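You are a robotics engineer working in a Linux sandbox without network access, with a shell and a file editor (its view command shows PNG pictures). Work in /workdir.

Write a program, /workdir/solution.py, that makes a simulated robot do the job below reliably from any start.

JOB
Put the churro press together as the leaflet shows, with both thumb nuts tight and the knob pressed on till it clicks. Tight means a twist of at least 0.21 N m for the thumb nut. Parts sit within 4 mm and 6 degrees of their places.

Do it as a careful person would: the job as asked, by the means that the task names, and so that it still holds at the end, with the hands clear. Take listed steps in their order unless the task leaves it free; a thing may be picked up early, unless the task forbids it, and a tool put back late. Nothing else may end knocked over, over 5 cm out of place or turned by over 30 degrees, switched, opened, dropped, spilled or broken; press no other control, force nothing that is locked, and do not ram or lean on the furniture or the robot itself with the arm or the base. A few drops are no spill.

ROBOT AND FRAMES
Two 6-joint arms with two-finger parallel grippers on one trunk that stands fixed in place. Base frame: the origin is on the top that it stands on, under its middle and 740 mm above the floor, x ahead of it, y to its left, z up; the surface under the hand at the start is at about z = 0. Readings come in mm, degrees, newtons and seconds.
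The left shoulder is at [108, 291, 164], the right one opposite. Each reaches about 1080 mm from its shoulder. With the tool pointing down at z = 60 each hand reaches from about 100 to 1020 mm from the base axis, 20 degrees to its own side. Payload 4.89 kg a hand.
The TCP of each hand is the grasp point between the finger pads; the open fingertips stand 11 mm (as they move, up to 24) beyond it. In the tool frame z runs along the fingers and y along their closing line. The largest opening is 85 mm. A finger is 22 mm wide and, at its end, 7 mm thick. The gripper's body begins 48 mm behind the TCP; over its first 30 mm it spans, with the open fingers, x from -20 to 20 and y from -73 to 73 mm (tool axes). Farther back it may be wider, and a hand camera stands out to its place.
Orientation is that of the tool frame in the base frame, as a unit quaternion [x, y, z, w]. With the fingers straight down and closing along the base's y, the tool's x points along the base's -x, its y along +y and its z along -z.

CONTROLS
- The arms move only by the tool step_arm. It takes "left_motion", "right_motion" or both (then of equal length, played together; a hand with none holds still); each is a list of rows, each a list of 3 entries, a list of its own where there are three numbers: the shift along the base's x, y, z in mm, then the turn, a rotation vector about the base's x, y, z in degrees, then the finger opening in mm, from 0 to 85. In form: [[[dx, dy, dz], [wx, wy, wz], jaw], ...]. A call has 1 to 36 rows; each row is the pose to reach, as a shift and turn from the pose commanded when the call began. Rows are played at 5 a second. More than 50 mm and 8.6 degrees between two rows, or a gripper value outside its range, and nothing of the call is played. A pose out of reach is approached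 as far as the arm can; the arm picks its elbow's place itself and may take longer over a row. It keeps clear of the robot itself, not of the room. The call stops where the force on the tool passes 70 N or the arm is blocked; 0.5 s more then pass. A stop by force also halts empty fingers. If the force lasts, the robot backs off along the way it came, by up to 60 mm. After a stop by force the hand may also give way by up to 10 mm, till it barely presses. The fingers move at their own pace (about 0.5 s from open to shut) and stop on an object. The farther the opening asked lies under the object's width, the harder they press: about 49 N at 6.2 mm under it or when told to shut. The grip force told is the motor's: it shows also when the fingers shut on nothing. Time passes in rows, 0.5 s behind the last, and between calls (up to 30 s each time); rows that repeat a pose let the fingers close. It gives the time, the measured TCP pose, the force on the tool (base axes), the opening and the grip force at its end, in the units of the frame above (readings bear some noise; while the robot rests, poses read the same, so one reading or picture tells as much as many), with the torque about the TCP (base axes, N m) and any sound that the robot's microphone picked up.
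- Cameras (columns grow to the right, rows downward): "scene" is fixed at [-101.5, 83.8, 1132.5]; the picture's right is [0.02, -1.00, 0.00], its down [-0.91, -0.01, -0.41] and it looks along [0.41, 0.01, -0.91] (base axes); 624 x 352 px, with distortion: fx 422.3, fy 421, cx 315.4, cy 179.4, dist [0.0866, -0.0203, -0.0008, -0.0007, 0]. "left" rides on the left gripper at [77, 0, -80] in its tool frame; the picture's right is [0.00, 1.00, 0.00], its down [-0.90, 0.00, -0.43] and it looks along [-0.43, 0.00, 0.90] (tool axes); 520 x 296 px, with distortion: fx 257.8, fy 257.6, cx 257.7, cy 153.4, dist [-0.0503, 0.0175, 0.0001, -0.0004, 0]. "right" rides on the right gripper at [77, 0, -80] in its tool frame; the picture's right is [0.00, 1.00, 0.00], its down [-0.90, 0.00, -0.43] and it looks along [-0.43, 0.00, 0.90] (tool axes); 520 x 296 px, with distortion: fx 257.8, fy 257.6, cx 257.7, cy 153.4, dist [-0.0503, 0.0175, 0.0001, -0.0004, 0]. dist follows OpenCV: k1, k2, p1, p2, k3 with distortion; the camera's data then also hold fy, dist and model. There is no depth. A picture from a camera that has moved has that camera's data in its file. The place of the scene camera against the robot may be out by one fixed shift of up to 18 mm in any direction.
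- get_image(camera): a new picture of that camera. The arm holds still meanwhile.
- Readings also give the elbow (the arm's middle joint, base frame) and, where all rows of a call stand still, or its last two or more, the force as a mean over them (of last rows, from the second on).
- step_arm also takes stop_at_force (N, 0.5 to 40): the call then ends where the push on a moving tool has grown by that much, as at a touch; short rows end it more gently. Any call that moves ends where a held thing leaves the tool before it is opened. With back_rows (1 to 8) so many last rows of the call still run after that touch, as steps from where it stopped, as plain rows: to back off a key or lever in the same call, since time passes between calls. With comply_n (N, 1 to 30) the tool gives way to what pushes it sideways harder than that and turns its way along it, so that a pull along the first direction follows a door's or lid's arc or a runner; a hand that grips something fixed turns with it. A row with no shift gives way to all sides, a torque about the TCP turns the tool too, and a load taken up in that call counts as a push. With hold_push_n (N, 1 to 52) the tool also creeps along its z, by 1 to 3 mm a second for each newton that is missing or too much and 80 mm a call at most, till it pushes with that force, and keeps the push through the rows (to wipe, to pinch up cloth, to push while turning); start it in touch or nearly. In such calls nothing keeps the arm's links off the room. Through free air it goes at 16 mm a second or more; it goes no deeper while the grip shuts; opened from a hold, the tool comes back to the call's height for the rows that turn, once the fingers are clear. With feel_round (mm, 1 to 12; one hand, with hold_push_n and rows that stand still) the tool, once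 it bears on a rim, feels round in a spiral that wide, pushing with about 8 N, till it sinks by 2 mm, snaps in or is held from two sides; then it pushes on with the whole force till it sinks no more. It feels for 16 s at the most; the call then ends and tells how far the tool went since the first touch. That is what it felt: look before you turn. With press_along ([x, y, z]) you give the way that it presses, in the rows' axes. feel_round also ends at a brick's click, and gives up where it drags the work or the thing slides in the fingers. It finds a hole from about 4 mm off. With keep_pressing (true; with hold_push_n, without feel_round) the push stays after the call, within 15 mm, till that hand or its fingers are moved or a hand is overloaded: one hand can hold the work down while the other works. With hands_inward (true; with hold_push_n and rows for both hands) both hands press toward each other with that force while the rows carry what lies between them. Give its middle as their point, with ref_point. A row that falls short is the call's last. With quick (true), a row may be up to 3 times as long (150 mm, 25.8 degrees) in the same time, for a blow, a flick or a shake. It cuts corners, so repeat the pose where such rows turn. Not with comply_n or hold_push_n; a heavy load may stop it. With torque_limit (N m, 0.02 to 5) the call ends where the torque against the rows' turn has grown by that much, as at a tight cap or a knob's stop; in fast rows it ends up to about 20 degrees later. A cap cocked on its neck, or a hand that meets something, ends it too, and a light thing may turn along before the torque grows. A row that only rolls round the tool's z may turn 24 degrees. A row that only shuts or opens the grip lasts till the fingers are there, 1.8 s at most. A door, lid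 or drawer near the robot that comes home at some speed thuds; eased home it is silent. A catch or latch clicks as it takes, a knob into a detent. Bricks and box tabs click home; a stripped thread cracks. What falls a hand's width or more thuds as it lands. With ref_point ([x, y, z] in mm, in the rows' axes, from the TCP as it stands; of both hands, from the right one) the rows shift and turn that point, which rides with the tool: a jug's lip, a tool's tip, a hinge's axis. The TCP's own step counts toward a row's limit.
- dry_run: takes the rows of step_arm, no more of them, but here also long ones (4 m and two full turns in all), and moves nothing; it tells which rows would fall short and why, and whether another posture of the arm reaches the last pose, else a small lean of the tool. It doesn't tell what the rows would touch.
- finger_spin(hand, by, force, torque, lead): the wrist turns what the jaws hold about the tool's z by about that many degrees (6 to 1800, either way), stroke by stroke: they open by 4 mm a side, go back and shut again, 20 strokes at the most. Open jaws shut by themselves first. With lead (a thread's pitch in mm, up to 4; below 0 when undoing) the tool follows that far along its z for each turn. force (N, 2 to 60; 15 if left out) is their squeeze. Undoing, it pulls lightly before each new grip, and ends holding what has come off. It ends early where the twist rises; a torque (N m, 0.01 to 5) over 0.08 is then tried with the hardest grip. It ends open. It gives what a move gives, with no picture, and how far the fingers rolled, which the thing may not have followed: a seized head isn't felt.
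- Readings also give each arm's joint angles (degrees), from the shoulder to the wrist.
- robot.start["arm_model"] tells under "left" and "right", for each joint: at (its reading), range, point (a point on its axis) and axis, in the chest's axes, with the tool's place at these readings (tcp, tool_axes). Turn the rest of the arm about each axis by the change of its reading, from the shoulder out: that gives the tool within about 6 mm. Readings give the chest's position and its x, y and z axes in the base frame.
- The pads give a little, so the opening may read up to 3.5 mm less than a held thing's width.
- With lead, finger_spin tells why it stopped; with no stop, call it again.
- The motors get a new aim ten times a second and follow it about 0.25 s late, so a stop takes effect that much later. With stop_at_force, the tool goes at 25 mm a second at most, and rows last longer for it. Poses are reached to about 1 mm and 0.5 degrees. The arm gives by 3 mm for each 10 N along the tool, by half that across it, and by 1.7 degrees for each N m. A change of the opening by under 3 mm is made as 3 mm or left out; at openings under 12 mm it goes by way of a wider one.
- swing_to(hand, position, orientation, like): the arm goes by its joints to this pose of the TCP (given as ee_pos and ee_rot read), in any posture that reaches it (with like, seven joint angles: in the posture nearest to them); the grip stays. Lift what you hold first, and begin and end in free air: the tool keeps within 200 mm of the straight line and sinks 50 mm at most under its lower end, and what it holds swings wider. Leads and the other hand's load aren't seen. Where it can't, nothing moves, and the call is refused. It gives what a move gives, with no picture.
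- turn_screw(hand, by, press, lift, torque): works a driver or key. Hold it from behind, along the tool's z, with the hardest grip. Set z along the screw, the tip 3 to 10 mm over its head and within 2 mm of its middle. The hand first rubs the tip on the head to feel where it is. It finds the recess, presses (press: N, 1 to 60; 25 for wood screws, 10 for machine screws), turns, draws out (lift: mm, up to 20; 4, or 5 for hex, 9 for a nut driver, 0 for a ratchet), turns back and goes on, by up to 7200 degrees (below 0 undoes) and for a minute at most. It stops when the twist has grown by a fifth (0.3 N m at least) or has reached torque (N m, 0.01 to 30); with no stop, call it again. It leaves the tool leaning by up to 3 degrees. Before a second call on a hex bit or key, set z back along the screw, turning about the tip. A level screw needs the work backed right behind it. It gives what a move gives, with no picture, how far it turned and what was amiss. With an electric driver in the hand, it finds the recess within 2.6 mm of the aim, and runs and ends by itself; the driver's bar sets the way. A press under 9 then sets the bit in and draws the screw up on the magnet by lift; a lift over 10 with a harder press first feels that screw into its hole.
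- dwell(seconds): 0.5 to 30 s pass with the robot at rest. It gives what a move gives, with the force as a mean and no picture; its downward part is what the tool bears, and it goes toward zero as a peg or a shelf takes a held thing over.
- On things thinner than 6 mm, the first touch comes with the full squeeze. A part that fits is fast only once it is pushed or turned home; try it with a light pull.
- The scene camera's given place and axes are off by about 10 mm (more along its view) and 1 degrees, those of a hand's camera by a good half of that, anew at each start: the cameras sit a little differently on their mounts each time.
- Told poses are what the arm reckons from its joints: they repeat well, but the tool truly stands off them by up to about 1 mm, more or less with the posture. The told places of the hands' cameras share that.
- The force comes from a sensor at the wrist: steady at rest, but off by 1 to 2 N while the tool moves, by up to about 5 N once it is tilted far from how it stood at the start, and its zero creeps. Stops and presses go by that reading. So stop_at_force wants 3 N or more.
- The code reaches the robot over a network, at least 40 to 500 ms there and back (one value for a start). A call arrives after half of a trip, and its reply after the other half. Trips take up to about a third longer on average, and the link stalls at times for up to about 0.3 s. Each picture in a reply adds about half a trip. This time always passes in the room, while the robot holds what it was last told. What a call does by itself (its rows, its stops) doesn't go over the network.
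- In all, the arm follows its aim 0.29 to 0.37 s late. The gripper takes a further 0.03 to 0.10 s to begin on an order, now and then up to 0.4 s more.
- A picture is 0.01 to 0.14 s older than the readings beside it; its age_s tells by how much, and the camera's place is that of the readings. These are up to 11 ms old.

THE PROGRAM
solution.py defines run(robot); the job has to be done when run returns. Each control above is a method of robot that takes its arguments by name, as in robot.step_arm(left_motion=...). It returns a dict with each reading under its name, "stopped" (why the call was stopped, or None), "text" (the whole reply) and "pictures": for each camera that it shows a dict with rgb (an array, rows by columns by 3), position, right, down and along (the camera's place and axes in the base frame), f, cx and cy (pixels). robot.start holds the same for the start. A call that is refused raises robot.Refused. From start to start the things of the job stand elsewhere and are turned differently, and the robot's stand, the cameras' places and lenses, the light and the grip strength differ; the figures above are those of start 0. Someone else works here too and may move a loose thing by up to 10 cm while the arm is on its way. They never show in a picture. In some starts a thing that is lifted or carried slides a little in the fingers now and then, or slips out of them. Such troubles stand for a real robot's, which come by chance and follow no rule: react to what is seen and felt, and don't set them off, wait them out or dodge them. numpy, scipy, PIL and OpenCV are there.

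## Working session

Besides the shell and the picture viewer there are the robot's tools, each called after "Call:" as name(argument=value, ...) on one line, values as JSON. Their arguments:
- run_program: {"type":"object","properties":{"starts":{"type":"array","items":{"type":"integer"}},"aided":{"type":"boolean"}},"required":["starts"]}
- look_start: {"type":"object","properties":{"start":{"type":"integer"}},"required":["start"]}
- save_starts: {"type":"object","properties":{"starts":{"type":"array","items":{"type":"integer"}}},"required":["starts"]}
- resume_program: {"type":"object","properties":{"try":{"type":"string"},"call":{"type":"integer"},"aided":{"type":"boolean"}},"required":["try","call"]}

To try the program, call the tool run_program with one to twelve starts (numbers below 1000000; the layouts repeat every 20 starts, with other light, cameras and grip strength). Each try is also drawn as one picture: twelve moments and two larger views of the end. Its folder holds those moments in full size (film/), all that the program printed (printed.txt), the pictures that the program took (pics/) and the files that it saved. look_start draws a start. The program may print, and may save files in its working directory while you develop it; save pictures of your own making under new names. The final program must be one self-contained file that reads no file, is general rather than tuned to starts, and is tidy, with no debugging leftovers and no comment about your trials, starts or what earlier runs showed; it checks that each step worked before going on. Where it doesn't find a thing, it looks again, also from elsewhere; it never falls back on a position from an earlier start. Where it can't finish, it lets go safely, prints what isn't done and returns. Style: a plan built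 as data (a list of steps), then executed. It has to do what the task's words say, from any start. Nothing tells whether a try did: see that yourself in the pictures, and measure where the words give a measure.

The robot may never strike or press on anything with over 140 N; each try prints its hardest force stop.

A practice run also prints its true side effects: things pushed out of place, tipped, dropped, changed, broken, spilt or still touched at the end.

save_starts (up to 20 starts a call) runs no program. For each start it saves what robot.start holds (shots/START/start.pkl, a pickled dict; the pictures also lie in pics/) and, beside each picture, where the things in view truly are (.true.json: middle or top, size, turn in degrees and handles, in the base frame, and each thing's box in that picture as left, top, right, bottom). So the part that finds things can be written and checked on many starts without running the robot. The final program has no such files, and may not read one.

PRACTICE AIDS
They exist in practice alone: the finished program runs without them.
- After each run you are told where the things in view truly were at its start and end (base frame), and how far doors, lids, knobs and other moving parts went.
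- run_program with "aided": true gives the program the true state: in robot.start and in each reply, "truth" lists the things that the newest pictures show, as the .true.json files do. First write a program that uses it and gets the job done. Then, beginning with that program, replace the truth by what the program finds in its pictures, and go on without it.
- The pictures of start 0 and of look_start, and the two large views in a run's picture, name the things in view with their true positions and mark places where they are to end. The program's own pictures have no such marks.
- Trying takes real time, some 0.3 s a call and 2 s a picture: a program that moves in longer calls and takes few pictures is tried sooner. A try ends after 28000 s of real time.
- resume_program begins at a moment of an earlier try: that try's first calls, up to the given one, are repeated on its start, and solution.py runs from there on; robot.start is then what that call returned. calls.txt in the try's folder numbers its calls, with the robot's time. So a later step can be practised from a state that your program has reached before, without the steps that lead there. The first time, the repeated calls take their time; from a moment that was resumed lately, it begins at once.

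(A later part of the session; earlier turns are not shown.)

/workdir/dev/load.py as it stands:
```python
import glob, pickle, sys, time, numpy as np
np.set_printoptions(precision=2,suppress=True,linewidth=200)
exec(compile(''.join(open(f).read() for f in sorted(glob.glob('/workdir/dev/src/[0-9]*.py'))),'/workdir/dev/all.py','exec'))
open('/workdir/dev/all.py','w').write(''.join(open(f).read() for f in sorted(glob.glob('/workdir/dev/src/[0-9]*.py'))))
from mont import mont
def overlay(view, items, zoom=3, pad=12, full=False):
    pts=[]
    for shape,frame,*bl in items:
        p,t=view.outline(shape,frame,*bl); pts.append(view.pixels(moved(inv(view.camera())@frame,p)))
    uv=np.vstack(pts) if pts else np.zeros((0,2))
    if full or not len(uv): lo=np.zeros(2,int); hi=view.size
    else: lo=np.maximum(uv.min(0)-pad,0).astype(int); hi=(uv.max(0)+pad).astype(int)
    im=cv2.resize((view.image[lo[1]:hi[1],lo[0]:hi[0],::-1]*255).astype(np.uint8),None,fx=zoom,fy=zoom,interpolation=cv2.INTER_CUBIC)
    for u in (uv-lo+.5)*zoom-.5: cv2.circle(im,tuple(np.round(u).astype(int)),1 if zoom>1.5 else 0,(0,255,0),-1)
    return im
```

```bash
cd /workdir/dev; cat src/45_scout.py src/60_job.py
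```

```text
# ---------------------------------------------------------------- looking for things

class Scout(Cell):
    """Finds the things with the hand cameras, and finds them again when they have moved or fallen."""

    def __init__(self, robot):
        super().__init__(robot)
        self.mount_errors = {hand: np.zeros(6) for hand in HANDS}
        self.decoys = []        # (kind, place) where a closer look did not bear a sighting out

    def look(self, arm):
        picture = self.robot.get_image(camera=arm.hand)["pictures"][arm.hand]
        other = self.other(arm)
        balls = np.vstack([*(arm.links(arm.spot) or ()), other.body(other.spot, other.balls())])
        return View(picture, arm.hand, arm.locate(picture), arm.width(), self.mount_errors,
                    Shape(tubes=MAST.tubes, balls=balls))

    def look_from(self, arm, spots):
        """Yields pictures from those of the spots that the arm can get to."""
        for spot in spots:
            if self.column_gap(arm, spot, arm.balls()) > 6:
                with suppress(Setback):
                    self.travel(arm, spot)
                    yield self.look(arm)

    @staticmethod
    def aimed(arm, point, distance, yaw, pitch):
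        """The spot from which the camera looks at the point; the yaw counts from the arm's heading."""
        frame = hand_pose((0, 0, 0, arm.heading(pose(point)) + yaw, pitch, 0))
        frame[:3, 3] = point - moved(frame @ FLIP @ MOUNT, (0, 0, distance))
        return arm.spot_for(frame)

    def handiest(self, point):
        return sorted(self.arms, key=lambda arm: abs(norm((point - arm.base)[:2]) - 450) + 100 * (arm.stand is None))

    def close_views(self, point, distance, blockers):
        """Up to three pictures of a place from different sides."""
        views, sides = [], []
        for farther, arm, yaw in product((0, 90), self.handiest(point), (-110, 0, 110, 155, 55, -55, -155)):
            spot = self.aimed(arm, point, distance + farther, yaw, 0 if farther else 10)
            eye = (hand_pose(spot) @ FLIP @ MOUNT)[:3, 3]
            hidden = any(shape.hides(moved(inv(at), [point]), moved(inv(at), eye), 3) for shape, at in blockers)
            if len(views) < 3 and not hidden and all(abs(wrapped(spot[3] - side)) > 40 for side in sides):
                for view in self.look_from(arm, [spot]):
                    views.append(view)
                    sides.append(spot[3])
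        return views

    def lookouts(self, near):
        """Batches of pictures: of the given place first, then all round from more and more places."""
        for arm in self.handiest(near) if near is not None else ():
            yield self.look_from(arm, [self.aimed(arm, near * (1, 1, 0), 420, yaw, 0) for yaw in (-90, 0, 90)])
        headings = [arm.polar(arm.spot)[0] for arm in self.arms]
        for reach, heading in ((260, None), (460, None), (400, -30), (400, 25), (300, -60)):
            views = []
            for arm, present in zip(self.arms, headings):
                place = present if heading is None else arm.side * heading, reach
                yaws = spread(150, 75) * (1 if arm.polar(arm.spot)[3] < 0 else -1)
                views += self.look_from(arm, [arm.cartesian(self.drawn_back(arm, *place, yaw)) for yaw in yaws])
            yield views

    def missing(self):
        return [thing for thing in self.loose if thing.frame is None and thing not in [arm.load for arm in self.arms]]

    def plausible(self, kind, match):
        """Whether a match is over the table and not within something else."""
        middle = kind.middle(match.frame)
        core = np.c_[moved(match.frame, np.outer((0.2, 0.5, 0.8), (0, 0, kind.height))), (-4, 0, -4)]
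        return (match.count > 15 and (abs(moved(inv(self.stand.frame), middle)[:2]) < TABLE).all()
                and gap_to(core, self.solids()) > 4)

    def survey(self):
        """The first look round. The arms draw back without swinging, as their shoulders might meet a tall part."""
        for arm in self.arms:
            start = arm.polar(raised(arm.spot, 50))
            arm.play(through([arm.spot, *arm.sweep([start, self.drawn_back(arm, start[0], 260, start[3])])]), 85)
        views = []
        for batch in self.lookouts(None):
            views += batch
            if self.stand.frame is None:
                self.find_stand(views)
            if self.stand.frame is not None:
                self.find_standing(views)
            if not set(self.parts) & set(self.missing()):
                break
        if self.stand.frame is None:
            raise GiveUp("the press's stand was not found")
        for part in self.parts:
            if part.frame is None:
                self.search(part)

    def find_stand(self, views):
        """Finds the stand, and by it and the fingers how the cameras sit on their mounts."""
        by_hand = {view.hand: [other for other in views if other.hand == view.hand] for view in views}
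        for own in by_hand.values():
            calibrate_roughly(own[:5])
        for frame in Overlay(views, [], 2.0).peaks(STAND, np.arange(0, 180, 5), 4):
            fits = {hand: calibrate(own, frame) for hand, own in by_hand.items()}
            fits = {hand: fit for hand, fit in fits.items() if fit[1].merit > 0.48 and fit[1].count > 250}
            if fits:
                self.mount_errors.update({hand: error for hand, (error, _) in fits.items()})
                self.stand.frame = max((match for _, match in fits.values()), key=lambda match: match.count).frame
                return

    def find_standing(self, views):
        """Finds the leaflet and the things that stand upright; the clearest matches claim their places first."""
        if self.leaflet.frame is None:
            self.leaflet.frame = find_leaflet(views, Overlay(views, self.solids(), 1.2), self.stand.frame)
        overlay = Overlay(views, self.solids(), 1.2)
        sightings = [(kind, match) for kind in dict.fromkeys(thing.kind for thing in self.missing())
                     for match in standing(views, overlay, kind, self.solids())]
        for kind, match in sorted(sightings, key=lambda sighting: -sighting[1].merit):
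            wanted = [thing for thing in self.missing() if thing.kind is kind]
            if wanted and match.merit > 0.4 and self.plausible(kind, match):
                wanted[0].frame = match.frame

    def lose(self, thing, near):
        thing.frame, thing.last_seen, thing.fixed = None, np.array(near[:3]), False

    def search(self, thing):
        """Looks for a missing thing, however it may lie, till it is found or no place to look from is left."""
        views, near = [], thing.last_seen
        for batch in map(list, self.lookouts(near)):
            views = views[-6:] + batch
            if batch:
                self.find_knocked(views)
                self.find_lying(thing, views)
            if thing.frame is not None:
                return
        thing.last_seen = None

    def find_knocked(self, views):
        """Finds again the things that are plainly no longer where they were."""
        for thing in self.loose:
            if thing.frame is not None and not thing.fixed:
                match = recognise(views, thing.kind, thing.frame, self.solids([thing]), 4.5)
                if match.count > 60 and match.merit < 0.25:
                    self.lose(thing, thing.frame[:3, 3])
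                    self.find_lying(thing, views)

    def find_lying(self, thing, views):
        """Looks closely at the likeliest sightings of a missing thing, till one is borne out."""
        def promise(match):
            middle = kind.middle(match.frame)
            letdowns = sum(other is kind and norm(place - middle) < 15 for other, place in self.decoys)
            away = 0 if thing.last_seen is None else norm((middle - thing.last_seen)[:2])
            return (match.merit - 0.15 - 0.13 * letdowns) * np.sqrt(match.count) / (1 + away / 400)

        kind, solids, colour = thing.kind, self.solids(), (0.1, 0.3, 0.3)
        matches = [match for match in lying(views, Overlay(views, solids, 1.2), kind, solids)
                   if self.plausible(kind, match) and promise(match) > 1]
        for match in sorted(matches, key=promise, reverse=True)[:3]:
            thing.frame, middle = match.frame, kind.middle(match.frame)
            close = self.close_views(middle, 205 + kind.height / 2, solids)
            if close:
                match = propped(close, kind, identify(close, kind, middle, solids, colour), solids, colour)
            thing.frame = None
            if match.merit > 0.55 - 0.057 * len(close) and match.count > 40 and self.plausible(kind, match):
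                floor = PLATE[2] * (abs(moved(inv(self.stand.frame), middle)[:2]) < PLATE[:2]).all()
                thing.frame = pose((0, 0, max(0, floor - lowest(hull_balls(kind, match.frame))))) @ match.frame
                return
            self.decoys.append((kind, middle))

    def calibrate_closely(self, arm):
        """Looks at the stand from all round, for the accuracy that setting parts into it takes."""
        point, views = moved(self.stand.frame, (0, 0, 90)), []
        distance = 310 if any(part.kind is PLUNGER and part.fixed for part in self.parts) else 265
        for looks in (((-100, 0), (-20, -20), (30, 10), (110, -10), (0, 0)), ((60, 0), (-60, 10), (150, 0), (-140, 0))):
            views += self.look_from(arm, [self.aimed(arm, point, distance, *look) for look in looks])
            if len(views) > 3:
                error, match = calibrate(views, self.stand.frame, self.solids([self.stand]))
                if match.merit > 0.45:
                    self.mount_errors[arm.hand], arm.stand = error, match.frame
                    return
        raise Setback(f"the {arm.hand} camera gave no clear picture of the stand")


# ---------------------------------------------------------------- the job

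TIGHT = 0.34        # N m: well over what is asked, as the wrist's reading is noisy
ASKED = 0.21


@dataclass
class Step:
    """One part to be set onto the press. Heights are those of the part's foot."""
    words: str
    kind: Kind
    along: float            # its place on the line of the posts
    hover: float            # for the last look
    catches: tuple          # where it may catch on its way down; on the last it is meant to bear
    seat: float             # where it ends
    turns: tuple            # the yaws from the line of the posts at which the hand fits in
    fasten: callable = None
    swing: float = 0        # how far the hand turns either way to fasten it
    shows: float = 0.45     # the least merit by which it is known in its place

    def frame(self, stand, z, turn=0.0):
        return stand @ upright(self.along, 0, z, turn)


class Job(Porter):
    """Sets the parts onto the press and fastens them."""

    def seats(self, step, arm, slant, ignoring):
        """The ways for the arm to set the part onto the press, as (the part's pose, the hand's spots)."""
        ignoring, found = [*ignoring, *(thing for thing in self.things if thing.fixed)], []
        for turn in step.turns:
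            goal = step.frame(self.stand.frame, step.catches[-1], turn)
            spot = arm.spot_for(goal @ step.kind.hold(slant))
            spots = [spot + (0, 0, 0, swing, 0, 0) for swing in spread(step.swing, 25)]
            gap = min(self.column_gap(arm, spot, gripper_balls(step.kind.width + 12), ignoring) for spot in spots)
            if gap > 4:
                cost = abs(arm.polar(spot)[3]) / 20 - min(gap, 30) + 10 * self.failures(arm, spot)
                found.append((cost, goal, [raised(spot, step.hover - step.catches[-1]), *spots]))
        return [way[1:] for way in sorted(found, key=lambda way: way[0])]

    def turn_of(self, goal):
        return bearing(goal[:, 0]) - bearing(self.stand.frame[:, 0])

    def choose_errand(self, step, thing):
        """How to bring the part to its place, or how to take it again when it sits loose there; None if no hand can."""
        if thing.frame[2, 3] < 50:
            return self.plan(thing, (0,), partial(self.seats, step)) if lean_of(thing.frame) < 5 else None
        for arm in self.handiest(thing.frame[:3, 3]):
            for goal, _ in self.seats(step, arm, 0, [thing]):
                return Errand(arm, self.turn_of(goal), 0, step.kind.width + 12, goal)
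        return None

    def rearrange(self, step, thing):
        """Stands the part upright where it can be taken, or clears away another that is in the way."""
        others = [other for other in self.parts if other is not thing and other.frame is not None and not other.fixed]
        tall = (other for other in others if other.top() > 60 and lean_of(thing.frame) < 5
                and self.plan(thing, (0,), partial(self.seats, step), [other]))
        near = (other for other in others if self.plan_aside(thing, [other]))
        for each in chain(tall, [thing], near):
            errand = self.plan_aside(each)
            if errand:
                return self.put_aside(each, errand)
        if not self.shove(thing):
            self.failed.clear()
            self.lose(thing, thing.kind.middle(thing.frame))
            self.withdraw()
            raise Setback(f"neither hand can get at the {step.kind.name}")

    def align(self, arm, step):
        """Measures the part and the stand in one picture; returns the stand's pose."""
        view = self.check_grip(arm)
        blockers = [*self.solids([self.stand]), (step.kind, view.tool @ FLIP @ arm.grip)]
        seen = refine([view], STAND, arm.stand, (1, 1, 0.3, 0, 0, 0.5), blockers).frame
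        return upright(*(seen + arm.stand)[:3, 3] / 2, bearing((seen + arm.stand)[:, 0]))

    def insert(self, arm, step, turn):
        """Lowers the held part by feel till it bears where it should; returns the stand's pose as it was met."""
        def hover(stand):
            if lean_of(arm.grip) > 7:
                raise Setback(f"the {step.kind.name} has tipped in the fingers")
            return arm.spot_for(step.frame(stand, step.hover, turn) @ inv(arm.grip))

        heights = [step.hover]
        while heights[-1] > step.seat - 4:
            near = min(abs(heights[-1] - 2 - z) for z in (*step.catches, step.seat)) < 7
            heights.append(heights[-1] - (1 if near else 5))
        self.failed.append((arm, arm.spot_for(step.frame(arm.stand, step.catches[-1], turn) @ step.kind.hold())))
        self.travel(arm, hover(arm.stand))
        for nudge in ((0, 0), (0, 0), (0.8, 0), (-0.8, 0), (0, 0.8), (0, -0.8)):
            stand = self.align(arm, step) @ upright(*nudge)
            top = hover(stand)
            arm.play(through([arm.spot, top]))
            touched = arm.play([raised(top, z - step.hover) for z in heights[1:]], stop_at_force=5)
            if touched and (inv(stand) @ arm.measured() @ arm.grip)[2, 3] < step.catches[-1] + 3.5:
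                self.failed.pop()
                return stand
            if arm.feel_to(top, force=15):
                break
        raise Setback(f"the {step.kind.name} does not go in")

    def poise(self, arm, step, stand, turn, above):
        """Lets go, and shuts the fingertips so far above where the part's top should end; returns that spot."""
        top = arm.spot_for(step.frame(stand, step.seat + step.kind.height + fingertip(0) + above, turn))
        arm.set_jaw(step.kind.width + 12)
        arm.play(through([arm.spot, at_height(arm.spot, top[2]), top], 10))
        arm.set_jaw(0)
        return top

    def tap_in(self, arm, step, stand, turn):
        """Feels whether the nozzle lies flat in the cup, and strokes it down to each side till it does."""
        top = self.poise(arm, step, stand, turn, 30)
        for aside in ((12, 0), (-12, 0), (0, 8), (0, -8), (0, 0)):
            touched = arm.feel_to(raised(top, -38), stride=1.5)
            flat = touched and arm.spot[2] < top[2] - 27
            if touched and not flat:
                arm.feel_to(arm.spot_for(hand_pose(arm.spot) @ upright(*aside, -8)), force=25, stride=1.5)
            arm.play(through([arm.spot, at_height(arm.spot, top[2]), top], 10))
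            if flat:
                return
        raise Setback("the nozzle does not lie flat in the cup")

    def screw_down(self, arm, step, stand, turn):
        """Runs the nut down its stud stroke by stroke, then tightens it by the twist that the wrist feels."""
        def spot(swing):
            return arm.spot_for(step.frame(stand, z, turn + swing) @ inv(arm.grip))

        def regrip(jaw):
            arm.set_jaw(NUT.width + 9)
            arm.grip = inv(NUT.hold())
            start = spot(step.swing)
            arm.play([arm.spot + (start - arm.spot) * (0, 0, 0, k / 5, 0, 0) for k in range(1, 6)] + [start])
            zero = arm.read("wrist_torque")[2]
            arm.set_jaw(jaw)
            if abs(arm.width() - NUT.width) > 3:
                raise Setback("the thumb nut is not on its stud")
            return zero

        def tighten():
            zero, twists = regrip(firm_jaw(NUT)), []
            for swing in np.arange(step.swing - 3, -step.swing, -3):
                arm.play([spot(swing)])
                twists.append(arm.read("wrist_torque")[2] - zero)
                if np.sum(twists[-3:]) > 3 * TIGHT:
                    return True
            return np.mean(twists[-12:]) > 1.15 * ASKED         # weak fingers slip round the nut before that

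        z = (inv(stand) @ arm.measured() @ arm.grip)[2, 3] - 1
        arm.play([spot(swing) for swing in np.linspace(0, step.swing, 8)])
        for _ in range(40):
            resists = arm.play([spot(swing) for swing in np.linspace(step.swing, -step.swing, 15)], torque_limit=0.1)
            z = max(step.seat, z - 0.35)
            if resists and z < step.seat + 3 and tighten():
                return
            regrip(NUT.width - 4.5)
        raise Setback("the thumb nut does not get tight")

    def press_on(self, arm, step, stand, turn):
        """Pushes the knob down with the shut fingertips, harder and harder, till it clicks."""
        def clicked():
            return any(sound in heard for each in self.arms for heard in each.sounds for sound in ("snap", "click"))

        top = self.poise(arm, step, stand, turn, 12)
        zero = arm.read("contact_force")[2]
        if arm.feel_to(raised(top, -20), stride=1.5):
            for _ in range(16):
                if clicked() or arm.read("contact_force")[2] - zero > 55:
                    break
                arm.play([raised(arm.spot, -1.5)])
        arm.play(through([arm.spot, top], 10))
        if not clicked():
            raise Setback("the knob did not click")

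    def install(self, step, thing, errand):
        arm, turn, stand = errand.arm, self.turn_of(errand.goal), errand.arm.stand
        bears = step.fasten and step.seat - 3 < thing.frame[2, 3] < step.catches[-1] + 3
        if bears and not step.swing:
            arm.set_jaw(errand.jaw)
            self.travel(arm, arm.spot_for(step.frame(stand, step.hover + 10, turn) @ step.kind.hold()))
        else:
            self.grasp(thing, errand)
        if not bears:
            self.lift(arm)
            stand = self.insert(arm, step, turn)
        thing.frame, arm.load = step.frame(self.stand.frame, step.seat), None
        if step.fasten:
            step.fasten(self, arm, step, stand, turn)
            thing.fastened = True
        arm.set_jaw(step.kind.width + 12)
        self.back_off(arm)
        self.inspect(step, thing, [self.look(arm)], arm.stand, 1.4)

    def inspect(self, step, thing, views, stand, doubt):
        """Tells from the pictures whether the part is on the press, and whether it is home there."""
        colour = (0, 0.6, 0.6) if step.kind is NOZZLE else (0, 0, 0)       # by its outline it is like the empty cup
        matches = [recognise(views, step.kind, step.frame(stand, z), self.solids([thing]), doubt, colour)
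                   for z in (*np.arange(step.seat, step.catches[-1], 2.5), *step.catches)]
        match = max(matches, key=lambda match: match.merit)
        if match.merit < step.shows or match.count < 15:
            self.lose(thing, thing.kind.middle(step.frame(stand, step.seat)))
            raise Setback(f"the {step.kind.name} is not to be seen in its place")
        thing.frame = match.frame
        thing.fixed = match.frame[2, 3] < step.seat + 3.5 and (thing.fastened or not step.fasten)

    def take_stock(self, step, thing):
        """Finds what has gone missing; the step's own part may have ended on the press."""
        seat = step.frame(self.stand.frame, step.seat)
        place = thing.last_seen if thing.frame is None else thing.frame[:3, 3]
        if place is not None and place[2] > step.seat - 5 and norm((place - seat[:3, 3])[:2]) < 60:
            thing.frame = step.frame(self.stand.frame, step.catches[0])
            point = moved(seat, (0, 0, step.kind.height))
            views = self.close_views(point, 205 + step.kind.height / 2, self.solids([thing]))
            with suppress(Setback):
                self.inspect(step, thing, views, self.stand.frame, 2.9)
        for each in self.missing():
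            if each is thing or each.last_seen is not None:
                self.search(each)
        if thing.frame is None:
            raise GiveUp(f"the {step.kind.name} is nowhere to be seen")

    def advance(self, step, thing):
        """Does the next thing that the step calls for."""
        self.free_hands()
        self.take_stock(step, thing)
        if thing.fixed:
            return
        errand = self.choose_errand(step, thing)
        if errand is None:
            self.rearrange(step, thing)
        elif errand.arm.stand is None:
            self.calibrate_closely(errand.arm)
        else:
            self.install(step, thing, errand)

    def carry_out(self, step):
        thing = next(part for part in self.parts if part.kind is step.kind and not part.fixed)
        for _ in range(24):
            try:
                self.advance(step, thing)
            except (Setback, self.robot.Refused) as trouble:
                print(f"Setback: {trouble}")
            if thing.fixed:
                return
        raise GiveUp("too many attempts failed")

    def withdraw(self):
        """Lets go of whatever is held, and takes the hands up and back."""
        for _ in range(3):
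            with suppress(Setback, self.robot.Refused):
                self.free_hands()
        for arm in self.arms:
            with suppress(Setback, self.robot.Refused):
                if arm.load:
                    self.put_straight_down(arm)
                heading, _, _, yaw, _, _ = arm.polar(arm.spot)
                self.travel(arm, arm.cartesian(self.drawn_back(arm, heading, 260, yaw)))


BETWEEN_POSTS, ALONG_POSTS, ANY_WAY = (35, 145, 215, 325), (0, 180), tuple(range(0, 360, 45))
PLAN = [
    Step("nozzle into the cup, cone down", NOZZLE, 0, 80, (69.7,), 56, BETWEEN_POSTS, Job.tap_in, shows=0.38),
    Step("barrel onto the nozzle", BARREL, 0, 94, (86, 79), 79, BETWEEN_POSTS),
    Step("plunger into the barrel", PLUNGER, 0, 187, (179, 79), 79, ANY_WAY, shows=0.25),
    Step("yoke over the rod and the studs", YOKE, 0, 252, (244, 200, 179), 179, ALONG_POSTS),
    Step("first thumb nut tight", NUT, POSTS[0], 210, (199,), 191, ALONG_POSTS, Job.screw_down, 50),
    Step("second thumb nut tight", NUT, POSTS[1], 210, (199,), 191, ALONG_POSTS, Job.screw_down, 50),
    Step("knob pressed onto the rod", KNOB, 0, 254, (244, 232), 230, ANY_WAY, Job.press_on),
]


def run(robot):
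    job, to_do = Job(robot), list(PLAN)
    try:
        job.survey()
        while to_do:
            job.carry_out(to_do[0])
            print("Done:", to_do.pop(0).words)
    except Exception as trouble:        # whatever it is, the hands have to let go safely
        print(f"Stopping: {trouble}. Not done: " + "; ".join(step.words for step in to_do))
    job.withdraw()
```

```bash
cd /workdir/dev; cat mock.py; cat mockall.sh; cat s7.py; cat spy.txt; grep -n "no clear way" -B8 /workdir/runs/035_start49/log.txt | head -80
```

```text
from load import *
import load, traceback, dataclasses
SH={'star nozzle':NOZZLE,'press barrel':BARREL,'plunger':PLUNGER,'yoke bar':YOKE,'thumb nut':NUT,'plunger knob':KNOB,'wooden ring':RING}
L=pickle.load(open('/workdir/work/layouts.pkl','rb'))
class Robot:
    class Refused(Exception): pass
    def __init__(s,start):
        s.start=dict(start); s.state=dict(start); s.calls=0; s.rows=0; s.width={}; s.touch=None
    def step_arm(s,**kw):
        h='left' if 'left_motion' in kw else 'right'; rows=kw[h+'_motion']; s.calls+=1; s.rows+=len(rows)
        assert 1<=len(rows)<=36
        p=np.zeros(3); r=Rotation.identity()
        for d,w,j in rows:
            q=Rotation.from_rotvec(w,degrees=True); a=(q*r.inv()).as_rotvec(degrees=True)
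            roll=norm(np.subtract(d,p))<1 and norm(a[:2])<0.5
            assert norm(np.subtract(d,p))<=50 and (norm(a)<=8.6 or roll and norm(a)<24),(d,p,a)
            p=np.array(d); r=q
        st=dict(s.state); st[h+'_ee_pos']=np.add(st[h+'_ee_pos'],p); st[h+'_ee_rot']=(r*Rotation.from_quat(st[h+'_ee_rot'])).as_quat()
        st[h+'_grip_width']=max(rows[-1][2],s.width.get(h,0)); st['text']=''; st['stopped']=None
        s.state=st; return st
class Mock(Job):
    def __init__(s,n,seed=0,p=0):
        s.lay=L[n]; super().__init__(Robot(s.lay['start'])); s.log=[]; s.pics=0; s.p=p; s.rng=np.random.default_rng(n+100*seed); s.true={}; s.dropped=set(); s.busy=False
    def look(s,arm): s.pics+=1
    def find_stand(s,views): s.stand.frame=s.lay['stand']
    def find_standing(s,views):
        s.log.append(f'views{len(views)}')
        lf=[t for t in s.lay['T'] if t['name']=='leaflet']
        s.leaflet.frame=upright(*lf[0]['centre'][:2],0,lf[0]['yaw']) if lf else upright(-176,74,0,90)
        for t in s.lay['T']:
            if t['name'] in SH:
                th=next(x for x in s.things if x.kind is SH[t['name']] and x.frame is None); th.frame=upright(*t['centre'][:2],0,t['yaw'])
    def calibrate_closely(s,arm):
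        point=moved(s.stand.frame,(0,0,90)); d=310 if s.parts[2].fixed else 265
        v=list(s.look_from(arm,[s.aimed(arm,point,d,*l) for l in ((-100, 0), (-20, -20), (30, 10), (110, -10), (0, 0))])); s.log.append(f'cal{arm.hand[0]}{len(v)}'); arm.stand=s.stand.frame
    def search(s,thing):
        n=len(list(next(s.lookouts(thing.last_seen)))); solids=s.solids(); thing.frame=s.true[thing]
        s.log.append(f'seek{n}+{len(s.close_views(thing.kind.middle(thing.frame),205+thing.kind.height/2,solids))}')
    def sight(s,arm,thing,doubt): s.robot.width[arm.hand]=thing.kind.width; s.pics+=1
    def check_grip(s,arm): s.pics+=1
    def grasp(s,thing,e):
        s.log.append(f'{thing.kind.name[-4:]}:{e.arm.hand[0]}'+(f'/{e.slant}' if e.slant else '')+('P' if e.parking else '')); super().grasp(thing,e)
    def let_go(s,arm):
        s.true[arm.load]=arm.measured()@arm.grip; s.robot.width[arm.hand]=0; super().let_go(arm)
    def shove(s,thing):
        f=thing.frame; m=thing.kind.middle(f)
        if not super().shove(thing): return False
        d=thing.last_seen-m
        if not thing.kind.round and lean_of(f)>45 and abs(d@f[:3,2])>0.5*norm(d): f=upright(*(f[:3,3]+0.3*d)[:2],0,bearing(f[:,0]))
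        else: f=pose(d*1.4)@f
        f=pose((0,0,-lowest(hull_balls(thing.kind,f))+3*(abs(moved(inv(s.stand.frame),thing.kind.middle(f))[:2])<PLATE[:2]).all()))@f
        s.true[thing]=f; s.log.append(f'shove{d[:2].round()}={moved(inv(s.stand.frame),thing.kind.middle(f))[:2].round()}'); return True
    def put_down(s,arm,goal):
        s.log.append(f'->{goal[:2,3].round()}l{lean_of(goal):.0f}')
        s.travel(arm, raised(arm.spot_for(goal @ inv(arm.grip)), 30)); arm.feel_to(arm.spot_for(goal @ inv(arm.grip))); s.let_go(arm)
    def insert(s,arm,step,turn):
        thing=arm.load; kind=thing.kind; goal=arm.spot_for(step.frame(arm.stand, step.hover, turn) @ inv(arm.grip))
        if thing not in s.dropped and s.rng.random()<s.p:
            s.dropped.add(thing); path=s.route(arm,arm.spot,goal,arm.balls()); path=s.kept_low(arm,path); k=s.rng.integers(len(path)); arm.play(through([arm.spot,*path[:k+1]],30))
            def ok(f):
                pts=np.vstack([moved(f,kind.hull()),moved(f,[(0,0,z) for z in np.linspace(0,kind.height,8)])]); b=np.c_[pts,np.zeros(len(pts))]
                return gap_to(b+(0,0,3.5,0),s.solids()+s.room())>0 and (abs(moved(inv(s.stand.frame),kind.middle(f))[:2])>(66,35)).any() and min(norm(pts[:,:2]-a.base[:2],axis=1).min() for a in s.arms)>66
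            for _ in range(200):
                rests=kind.rests(False); f=upright(*(arm.spot[:2]+s.rng.normal(0,35,2)),0,s.rng.uniform(0,360))@rests[s.rng.integers(1,len(rests))]
                if ok(f):
                    if kind.round and s.rng.random()<0.4:
                        d=f[:3,1]*s.rng.choice((-4,4))
                        for _ in range(int(abs(s.rng.normal(0,40)))):
                            if not ok(pose(d)@f): break
                            f=pose(d)@f
                    break
            else: raise RuntimeError('no place')
            if (abs(moved(inv(s.stand.frame),kind.middle(f))[:2])<PLATE[:2]).all(): f=pose((0,0,3))@f
            s.true[thing]=f; s.robot.width[arm.hand]=0; s.log.append(f'DROP{moved(inv(s.stand.frame),kind.middle(f))[:2].round()}l{lean_of(f):.0f}y{bearing(f[:,2])-bearing(s.stand.frame[:,0]):.0f}'); arm.set_jaw(arm.jaw)
        s.travel(arm, goal)
        arm.feel_to(arm.spot_for(step.frame(arm.stand, step.catches[-1], turn) @ inv(arm.grip))); s.robot.width[arm.hand]=0; return arm.stand
    def inspect(s,step,thing,views,stand,doubt):
        if doubt>2: s.log.append(f'press{len(views)}'); s.lose(thing,thing.frame[:3,3]); raise Setback('not there')
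        thing.fixed=True
    def rearrange(s,step,thing):
        s.true[thing]=thing.frame
        try: super().rearrange(step,thing)
        except Setback as e:
            if 'neither' in str(e): raise GiveUp(str(e))
            raise
def go(n,seed=0,p=0):
    t=time.time(); m=Mock(n,seed,p)
    try:
        m.survey()
        for st in PLAN: m.carry_out(dataclasses.replace(st,fasten=None))
        m.withdraw(); res='ok'
    except (GiveUp,Setback,RuntimeError) as e: res=f'FAIL {e}'
    print(n,seed,res,f'{time.time()-t:.0f}s c{m.robot.calls} r{m.robot.rows} p{m.pics}',' '.join(m.log),flush=True); return m
if __name__=='__main__':
    for n in sys.argv[3:]: go(int(n),int(sys.argv[1]),float(sys.argv[2]))
cd /workdir/dev; export OMP_NUM_THREADS=1; (timeout ${3:-550} python mock.py $1 $2 0 2 4 6 8 10 12 14 16 18 > /tmp/a.txt 2>&1 &  timeout ${3:-550} python mock.py $1 $2 1 3 5 7 9 11 13 15 17 19 > /tmp/b.txt 2>&1; wait); cat /tmp/a.txt /tmp/b.txt | grep -v "slipped out" | uniq -c | cut -c6-${4:-230}
from mock import *
n,seed=int(sys.argv[1]),int(sys.argv[2])
m=go(n,seed,0.4)
thing=next(p for p in m.parts if not p.fixed); thing.frame=m.true[thing]
print(thing.kind.name,thing.kind.middle(thing.frame),'axis',bearing(thing.frame[:,2]),'stand',m.stand.frame[:3,3],'leaflet',m.leaflet.frame[:3,3])
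for t in m.loose:
    if t.frame is not None: print(' ',t.kind.name,t.kind.middle(t.frame).round(),t.fixed)
G=m.grasps(thing,SLANTS,()); print('grasps',[(e.arm.hand,e.turn,e.slant) for e in G][:10],len(G))
print('ignoring all',[(e.arm.hand,e.turn,e.slant) for e in m.grasps(thing,SLANTS,m.loose)][:5])
print('pushes',[(round(g),round(bearing(w))) for g,w in m.pushes(thing)]); print('strokes',[(a.hand,s[0].round()) for a,s in islice(m.strokes(thing),3)])
for e in G[:4]:
    a=e.arm; print(a.hand,a.spot.round(),'approach',bool(m.route(a,a.spot,m.look_spot(thing,e),gripper_balls(e.jaw))),'places',len(list(islice(m.free_places(thing,a,e.slant,[thing]),3))))


# ================================================================ development wrapper
import sys, pickle, time, traceback
np.set_printoptions(precision=1, suppress=True, linewidth=220)


class Spy:
    def __init__(s, r):
        s.r = r; s.start = r.start; s.Refused = r.Refused; s.shots = []; s.last = r.start; s.truth = r.start.get('truth'); s.n = 0

    def __getattr__(s, name):
        def call(**kw):
            out = getattr(s.r, name)(**kw); s.n += 1
            if name == 'get_image':
                c = kw['camera']; s.truth = out.get('truth')
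                s.shots.append(dict(out['pictures'][c], cam=c, call=s.n, truth=s.truth, reading={k: v for k, v in s.last.items() if k not in ('pictures', 'truth', 'text', 'arm_model')}))
                print(f"  #{s.n} pic {len(s.shots) - 1} {c}")
            elif name != 'dry_run':
                s.last = out; s.truth_now = out.get('truth'); h = kw.get('hand') or ('left' if 'left_motion' in kw else 'right')
                ex = {k: v for k, v in out.items() if k not in ('stopped', 'text', 't', 'truth', 'pictures') and not k.startswith(('left_', 'right_', 'chest', 'left joints', 'right joints', 'stopped in', 'head pan'))}
                print(f"  #{s.n} {out['t']} {h[0]} n{len(kw.get(h + '_motion', ()))}", {k: v for k, v in kw.items() if 'motion' not in k} or '', out[h + '_ee_pos'], 'F', out[h + '_contact_force'], 'T', out[h + '_wrist_torque'], 'w', out[h + '_grip_width'], out[h + '_grip_force'], (out['stopped'] or '')[:70], ex or '')
            return out
        return call


NAMES = {'nozzle': 'star nozzle', 'barrel': 'press barrel', 'yoke': 'yoke bar', 'knob': 'plunger knob'}


def _true(job, kind, frame):
    T = [t for t in job.robot.truth or () if t['name'] == NAMES.get(kind.name, kind.name)]
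    if not T or frame is None: return T and [(t['centre'], t['tilt']) for t in T]
    m = kind.middle(frame); t = min(T, key=lambda t: norm(t['centre'] - m))
    return f"err {m - t['centre']} tilt {t['tilt']} yaw {t['yaw']}"


def _f(frame):
    return None if frame is None else f"{frame[:3, 3]} y{bearing(frame[:, 0]):.1f} l{lean_of(frame):.1f}"


def _trace(owner, name, before=None, after=None):
    inner = owner[name] if isinstance(owner, dict) else getattr(owner, name)

    def outer(*a, **k):
        if before: print(name.upper(), before(*a, **k))
        t = time.process_time(); out = inner(*a, **k); t = time.process_time() - t
        if after: print(name.upper(), after(out, *a, **k), f'[{t:.0f}s]' if t > 3 else '')
        return out
    if isinstance(owner, dict): owner[name] = outer
    else: setattr(owner, name, outer)


_trace(globals(), 'calibrate', after=lambda o, views, *a, **k: f"{views[0].hand} {len(views)} {o[0]} {_f(o[1].frame)} merit {o[1].merit:.2f} n{o[1].count}")
_trace(Scout, 'find_standing', after=lambda o, job, views: f"{len(views)} views\n" + '\n'.join(f"    {getattr(t.kind, 'name', '-')} {_f(t.frame)}" for t in job.things))
_trace(Scout, 'find_lying', after=lambda o, job, thing, views: f"{thing.kind.name} {len(views)} views {_f(thing.frame)} {_true(job, thing.kind, thing.frame)}")
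_trace(Scout, 'lose', before=lambda job, thing, near: f"{thing.kind.name} {near[:3]}")
_trace(Porter, 'sight', after=lambda o, job, arm, thing, *a, **k: f"{thing.kind.name} {_true(job, thing.kind, thing.frame)}")
_trace(Porter, 'check_grip', after=lambda o, job, arm, *a, **k: f"{_f(arm.grip)} nominal {inv(arm.load.kind.hold())[2, 3]:.1f} lean {lean_of(arm.measured() @ arm.grip):.0f} {_true(job, arm.load.kind, arm.measured() @ arm.grip)}")
_trace(Porter, 'plan', after=lambda e, job, thing, *a, **k: f"{thing.kind.name} " + ('none' if e is None else f"{e.arm.hand} turn {e.turn} slant {e.slant} goal {_f(e.goal)} park {len(e.parking)}"))
_trace(Porter, 'shove', after=lambda o, job, thing: f"{thing.kind.name} {o}")
_trace(Porter, 'put_down', before=lambda job, arm, goal: _f(goal))
_trace(Job, 'insert', before=lambda job, arm, step, turn: f"{step.words} {turn:.0f}", after=lambda o, job, arm, *a: f"bears at {_f(arm.measured() @ arm.grip)} stand {_f(o)}")
_trace(Job, 'inspect', after=lambda o, job, step, thing, *a: f"{thing.kind.name} {_f(thing.frame)} fixed {thing.fixed} {_true(job, thing.kind, thing.frame)}")
_refine, _recognise = refine, recognise


def refine(views, shape, *a, **k):
    m = _refine(views, shape, *a, **k)
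    if sys._getframe(1).f_code.co_name in ('check_grip', 'align'): print(f"   fit {getattr(shape, 'name', 'stand')} {_f(m.frame)} merit {m.merit:.2f} n{m.count}")
    return m


def recognise(views, kind, *a, **k):
    m = _recognise(views, kind, *a, **k)
    if sys._getframe(1).f_code.co_name in ('sight', 'inspect', 'find_knocked'): print(f"   rec {kind.name} {_f(m.frame)} merit {m.merit:.2f} n{m.count}")
    return m


_identify = identify


def identify(views, kind, *a, **k):
    m = _identify(views, kind, *a, **k)
    if sys._getframe(1).f_code.co_name == 'find_lying': print(f"   idn {kind.name} {len(views)} views {_f(m.frame)} merit {m.merit:.2f} n{m.count}")
    return m


def _loud(name):
    inner = getattr(Job, name)

    def outer(*a, **k):
        try: return inner(*a, **k)
        except (GiveUp, Setback): raise
        except Exception: traceback.print_exc(file=sys.stdout); print('Stop CRASH'); raise
    setattr(Job, name, outer)


_loud('survey'); _loud('carry_out')
_run = run


def run(robot):
    real = sys.stdout; sys.stdout = open('log.txt', 'w', buffering=1); spy = Spy(robot)
    try: _run(spy)
    except Exception: traceback.print_exc(file=sys.stdout); print('CRASH', file=real)
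    finally:
        sys.stdout.close(); sys.stdout = real; pickle.dump(spy.shots, open('shots.pkl', 'wb'))
        print(''.join(l for l in open('log.txt') if l.startswith(('Setback', 'Stop')) and 'k: dropped' not in l), 'done', sum(l.startswith('Done') for l in open('log.txt')))
193-SIGHT barrel err [ 2.6 -1.1  0.4] tilt 90 yaw -111.0 
194-  #120 342.2 r n1  [128.4, 282.8, 36.2] F [-0.7, -0.1, -0.3] T [0.03, -0.06, -0.02] w 73.9 0.1  
195-LOSE barrel [105.6 290.9  25.4]
196-  #121 343.8 r n2  [128.5, 282.3, 36.1] F [0.2, -0.5, -0.3] T [0.07, -0.04, -0.05] w 50.0 40.6  
197-  #122 346.6 r n9 {'stop_at_force': 15} [129.4, 281.4, 78.9] F [1.5, -3.1, -3.6] T [-0.11, -0.24, 0.05] w 50.0 40.4  
198-  #123 pic 40 right
199-CHECK_GRIP [ 63.2   0.3 -43.3] y-1.5 l63.9 nominal -87.2 lean 88 err [ 1.5 -0.5 -0.9] tilt 89 yaw -113.0 
200-PUT_DOWN [151.3  59.2   0. ] y-56.7 l0.0
201:Setback: the right arm has no clear way
202-  #124 pic 41 right
203-CHECK_GRIP [ 63.3   0.3 -43.4] y-1.6 l63.9 nominal -87.2 lean 88 err [ 1.4 -0.5 -0.9] tilt 89 yaw -113.0 
204-PUT_DOWN [151.5  19.2   0. ] y-59.1 l0.0
205:Setback: the right arm has no clear way
206-  #125 pic 42 right
207-CHECK_GRIP [ 63.3   0.3 -43.4] y-1.7 l63.9 nominal -87.2 lean 88 err [ 1.4 -0.5 -0.9] tilt 89 yaw -113.0 
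208-PUT_DOWN [ 151.9 -140.8    0. ] y104.7 l0.0
209:Setback: the right arm has no clear way
210-  #126 pic 43 right
211-CHECK_GRIP [ 63.3   0.3 -43.4] y-1.6 l63.9 nominal -87.2 lean 88 err [ 1.4 -0.5 -0.9] tilt 89 yaw -113.0 
212-PUT_DOWN [ 151.9 -140.8    0. ] y-15.3 l0.0
213:Setback: the right arm has no clear way
214-  #127 pic 44 right
215-CHECK_GRIP [ 63.4   0.3 -43.4] y-1.7 l63.9 nominal -87.2 lean 88 err [ 1.4 -0.5 -0.9] tilt 89 yaw -113.0 
216-PUT_DOWN [151.6 -20.8   0. ] y-2.0 l0.0
217:Setback: the right arm has no clear way
218-  #128 pic 45 right
219-CHECK_GRIP [ 63.2   0.3 -43.4] y-1.6 l63.8 nominal -87.2 lean 88 err [ 1.5 -0.5 -0.9] tilt 89 yaw -113.0 
220-PUT_DOWN [ 151.8 -100.8    0. ] y-9.8 l0.0
221:Setback: the right arm has no clear way
222-  #129 pic 46 right
223-CHECK_GRIP [ 63.1   0.3 -43.4] y-1.4 l63.8 nominal -87.2 lean 88 err [ 1.6 -0.6 -0.9] tilt 89 yaw -113.0 
224-PUT_DOWN [ 191.9 -140.7    0. ] y99.0 l0.0
225:Setback: the right arm has no clear way
226-  #130 pic 47 right
227-CHECK_GRIP [ 63.2   0.3 -43.5] y-1.5 l63.8 nominal -87.2 lean 88 err [ 1.5 -0.6 -0.9] tilt 89 yaw -113.0 
228-PUT_DOWN [ 191.9 -140.7    0. ] y-21.0 l0.0
229:Setback: the right arm has no clear way
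230-  #131 pic 48 right
231-CHECK_GRIP [ 63.2   0.3 -43.4] y-1.5 l63.8 nominal -87.2 lean 88 err [ 1.5 -0.5 -0.9] tilt 89 yaw -113.0 
232-PUT_DOWN [151.7 -60.8   0. ] y-5.5 l0.0
233:Setback: the right arm has no clear way
234-  #132 pic 49 right
235-CHECK_GRIP [ 63.2   0.3 -43.5] y-1.5 l63.8 nominal -87.2 lean 88 err [ 1.5 -1.5 -0.9] tilt 89 yaw -113.0 
236-PUT_DOWN [ 231.9 -140.6    0. ] y34.3 l0.0
237:Setback: the right arm has no clear way
238-  #133 pic 50 right
239-CHECK_GRIP [ 63.3   0.3 -43.5] y-1.5 l63.8 nominal -87.2 lean 88 err [ 1.4 -0.5 -0.9] tilt 89 yaw -113.0 
240-PUT_DOWN [ 231.9 -140.6    0. ] y94.3 l0.0
241:Setback: the right arm has no clear way
242-  #134 pic 51 right
243-CHECK_GRIP [ 63.2   0.3 -43.5] y-1.6 l63.7 nominal -87.2 lean 88 err [ 1.5 -0.5 -0.9] tilt 89 yaw -113.0 
244-PUT_DOWN [ 231.9 -140.6    0. ] y-25.7 l0.0
245:Setback: the right arm has no clear way
246-  #135 pic 52 right
247-CHECK_GRIP [ 63.2   0.3 -43.5] y-1.6 l63.7 nominal -87.2 lean 88 err [ 1.5 -0.5 -0.9] tilt 89 yaw -113.0 
248-PUT_DOWN [ 271.9 -140.5    0. ] y30.4 l0.0
249:Setback: the right arm has no clear way
```

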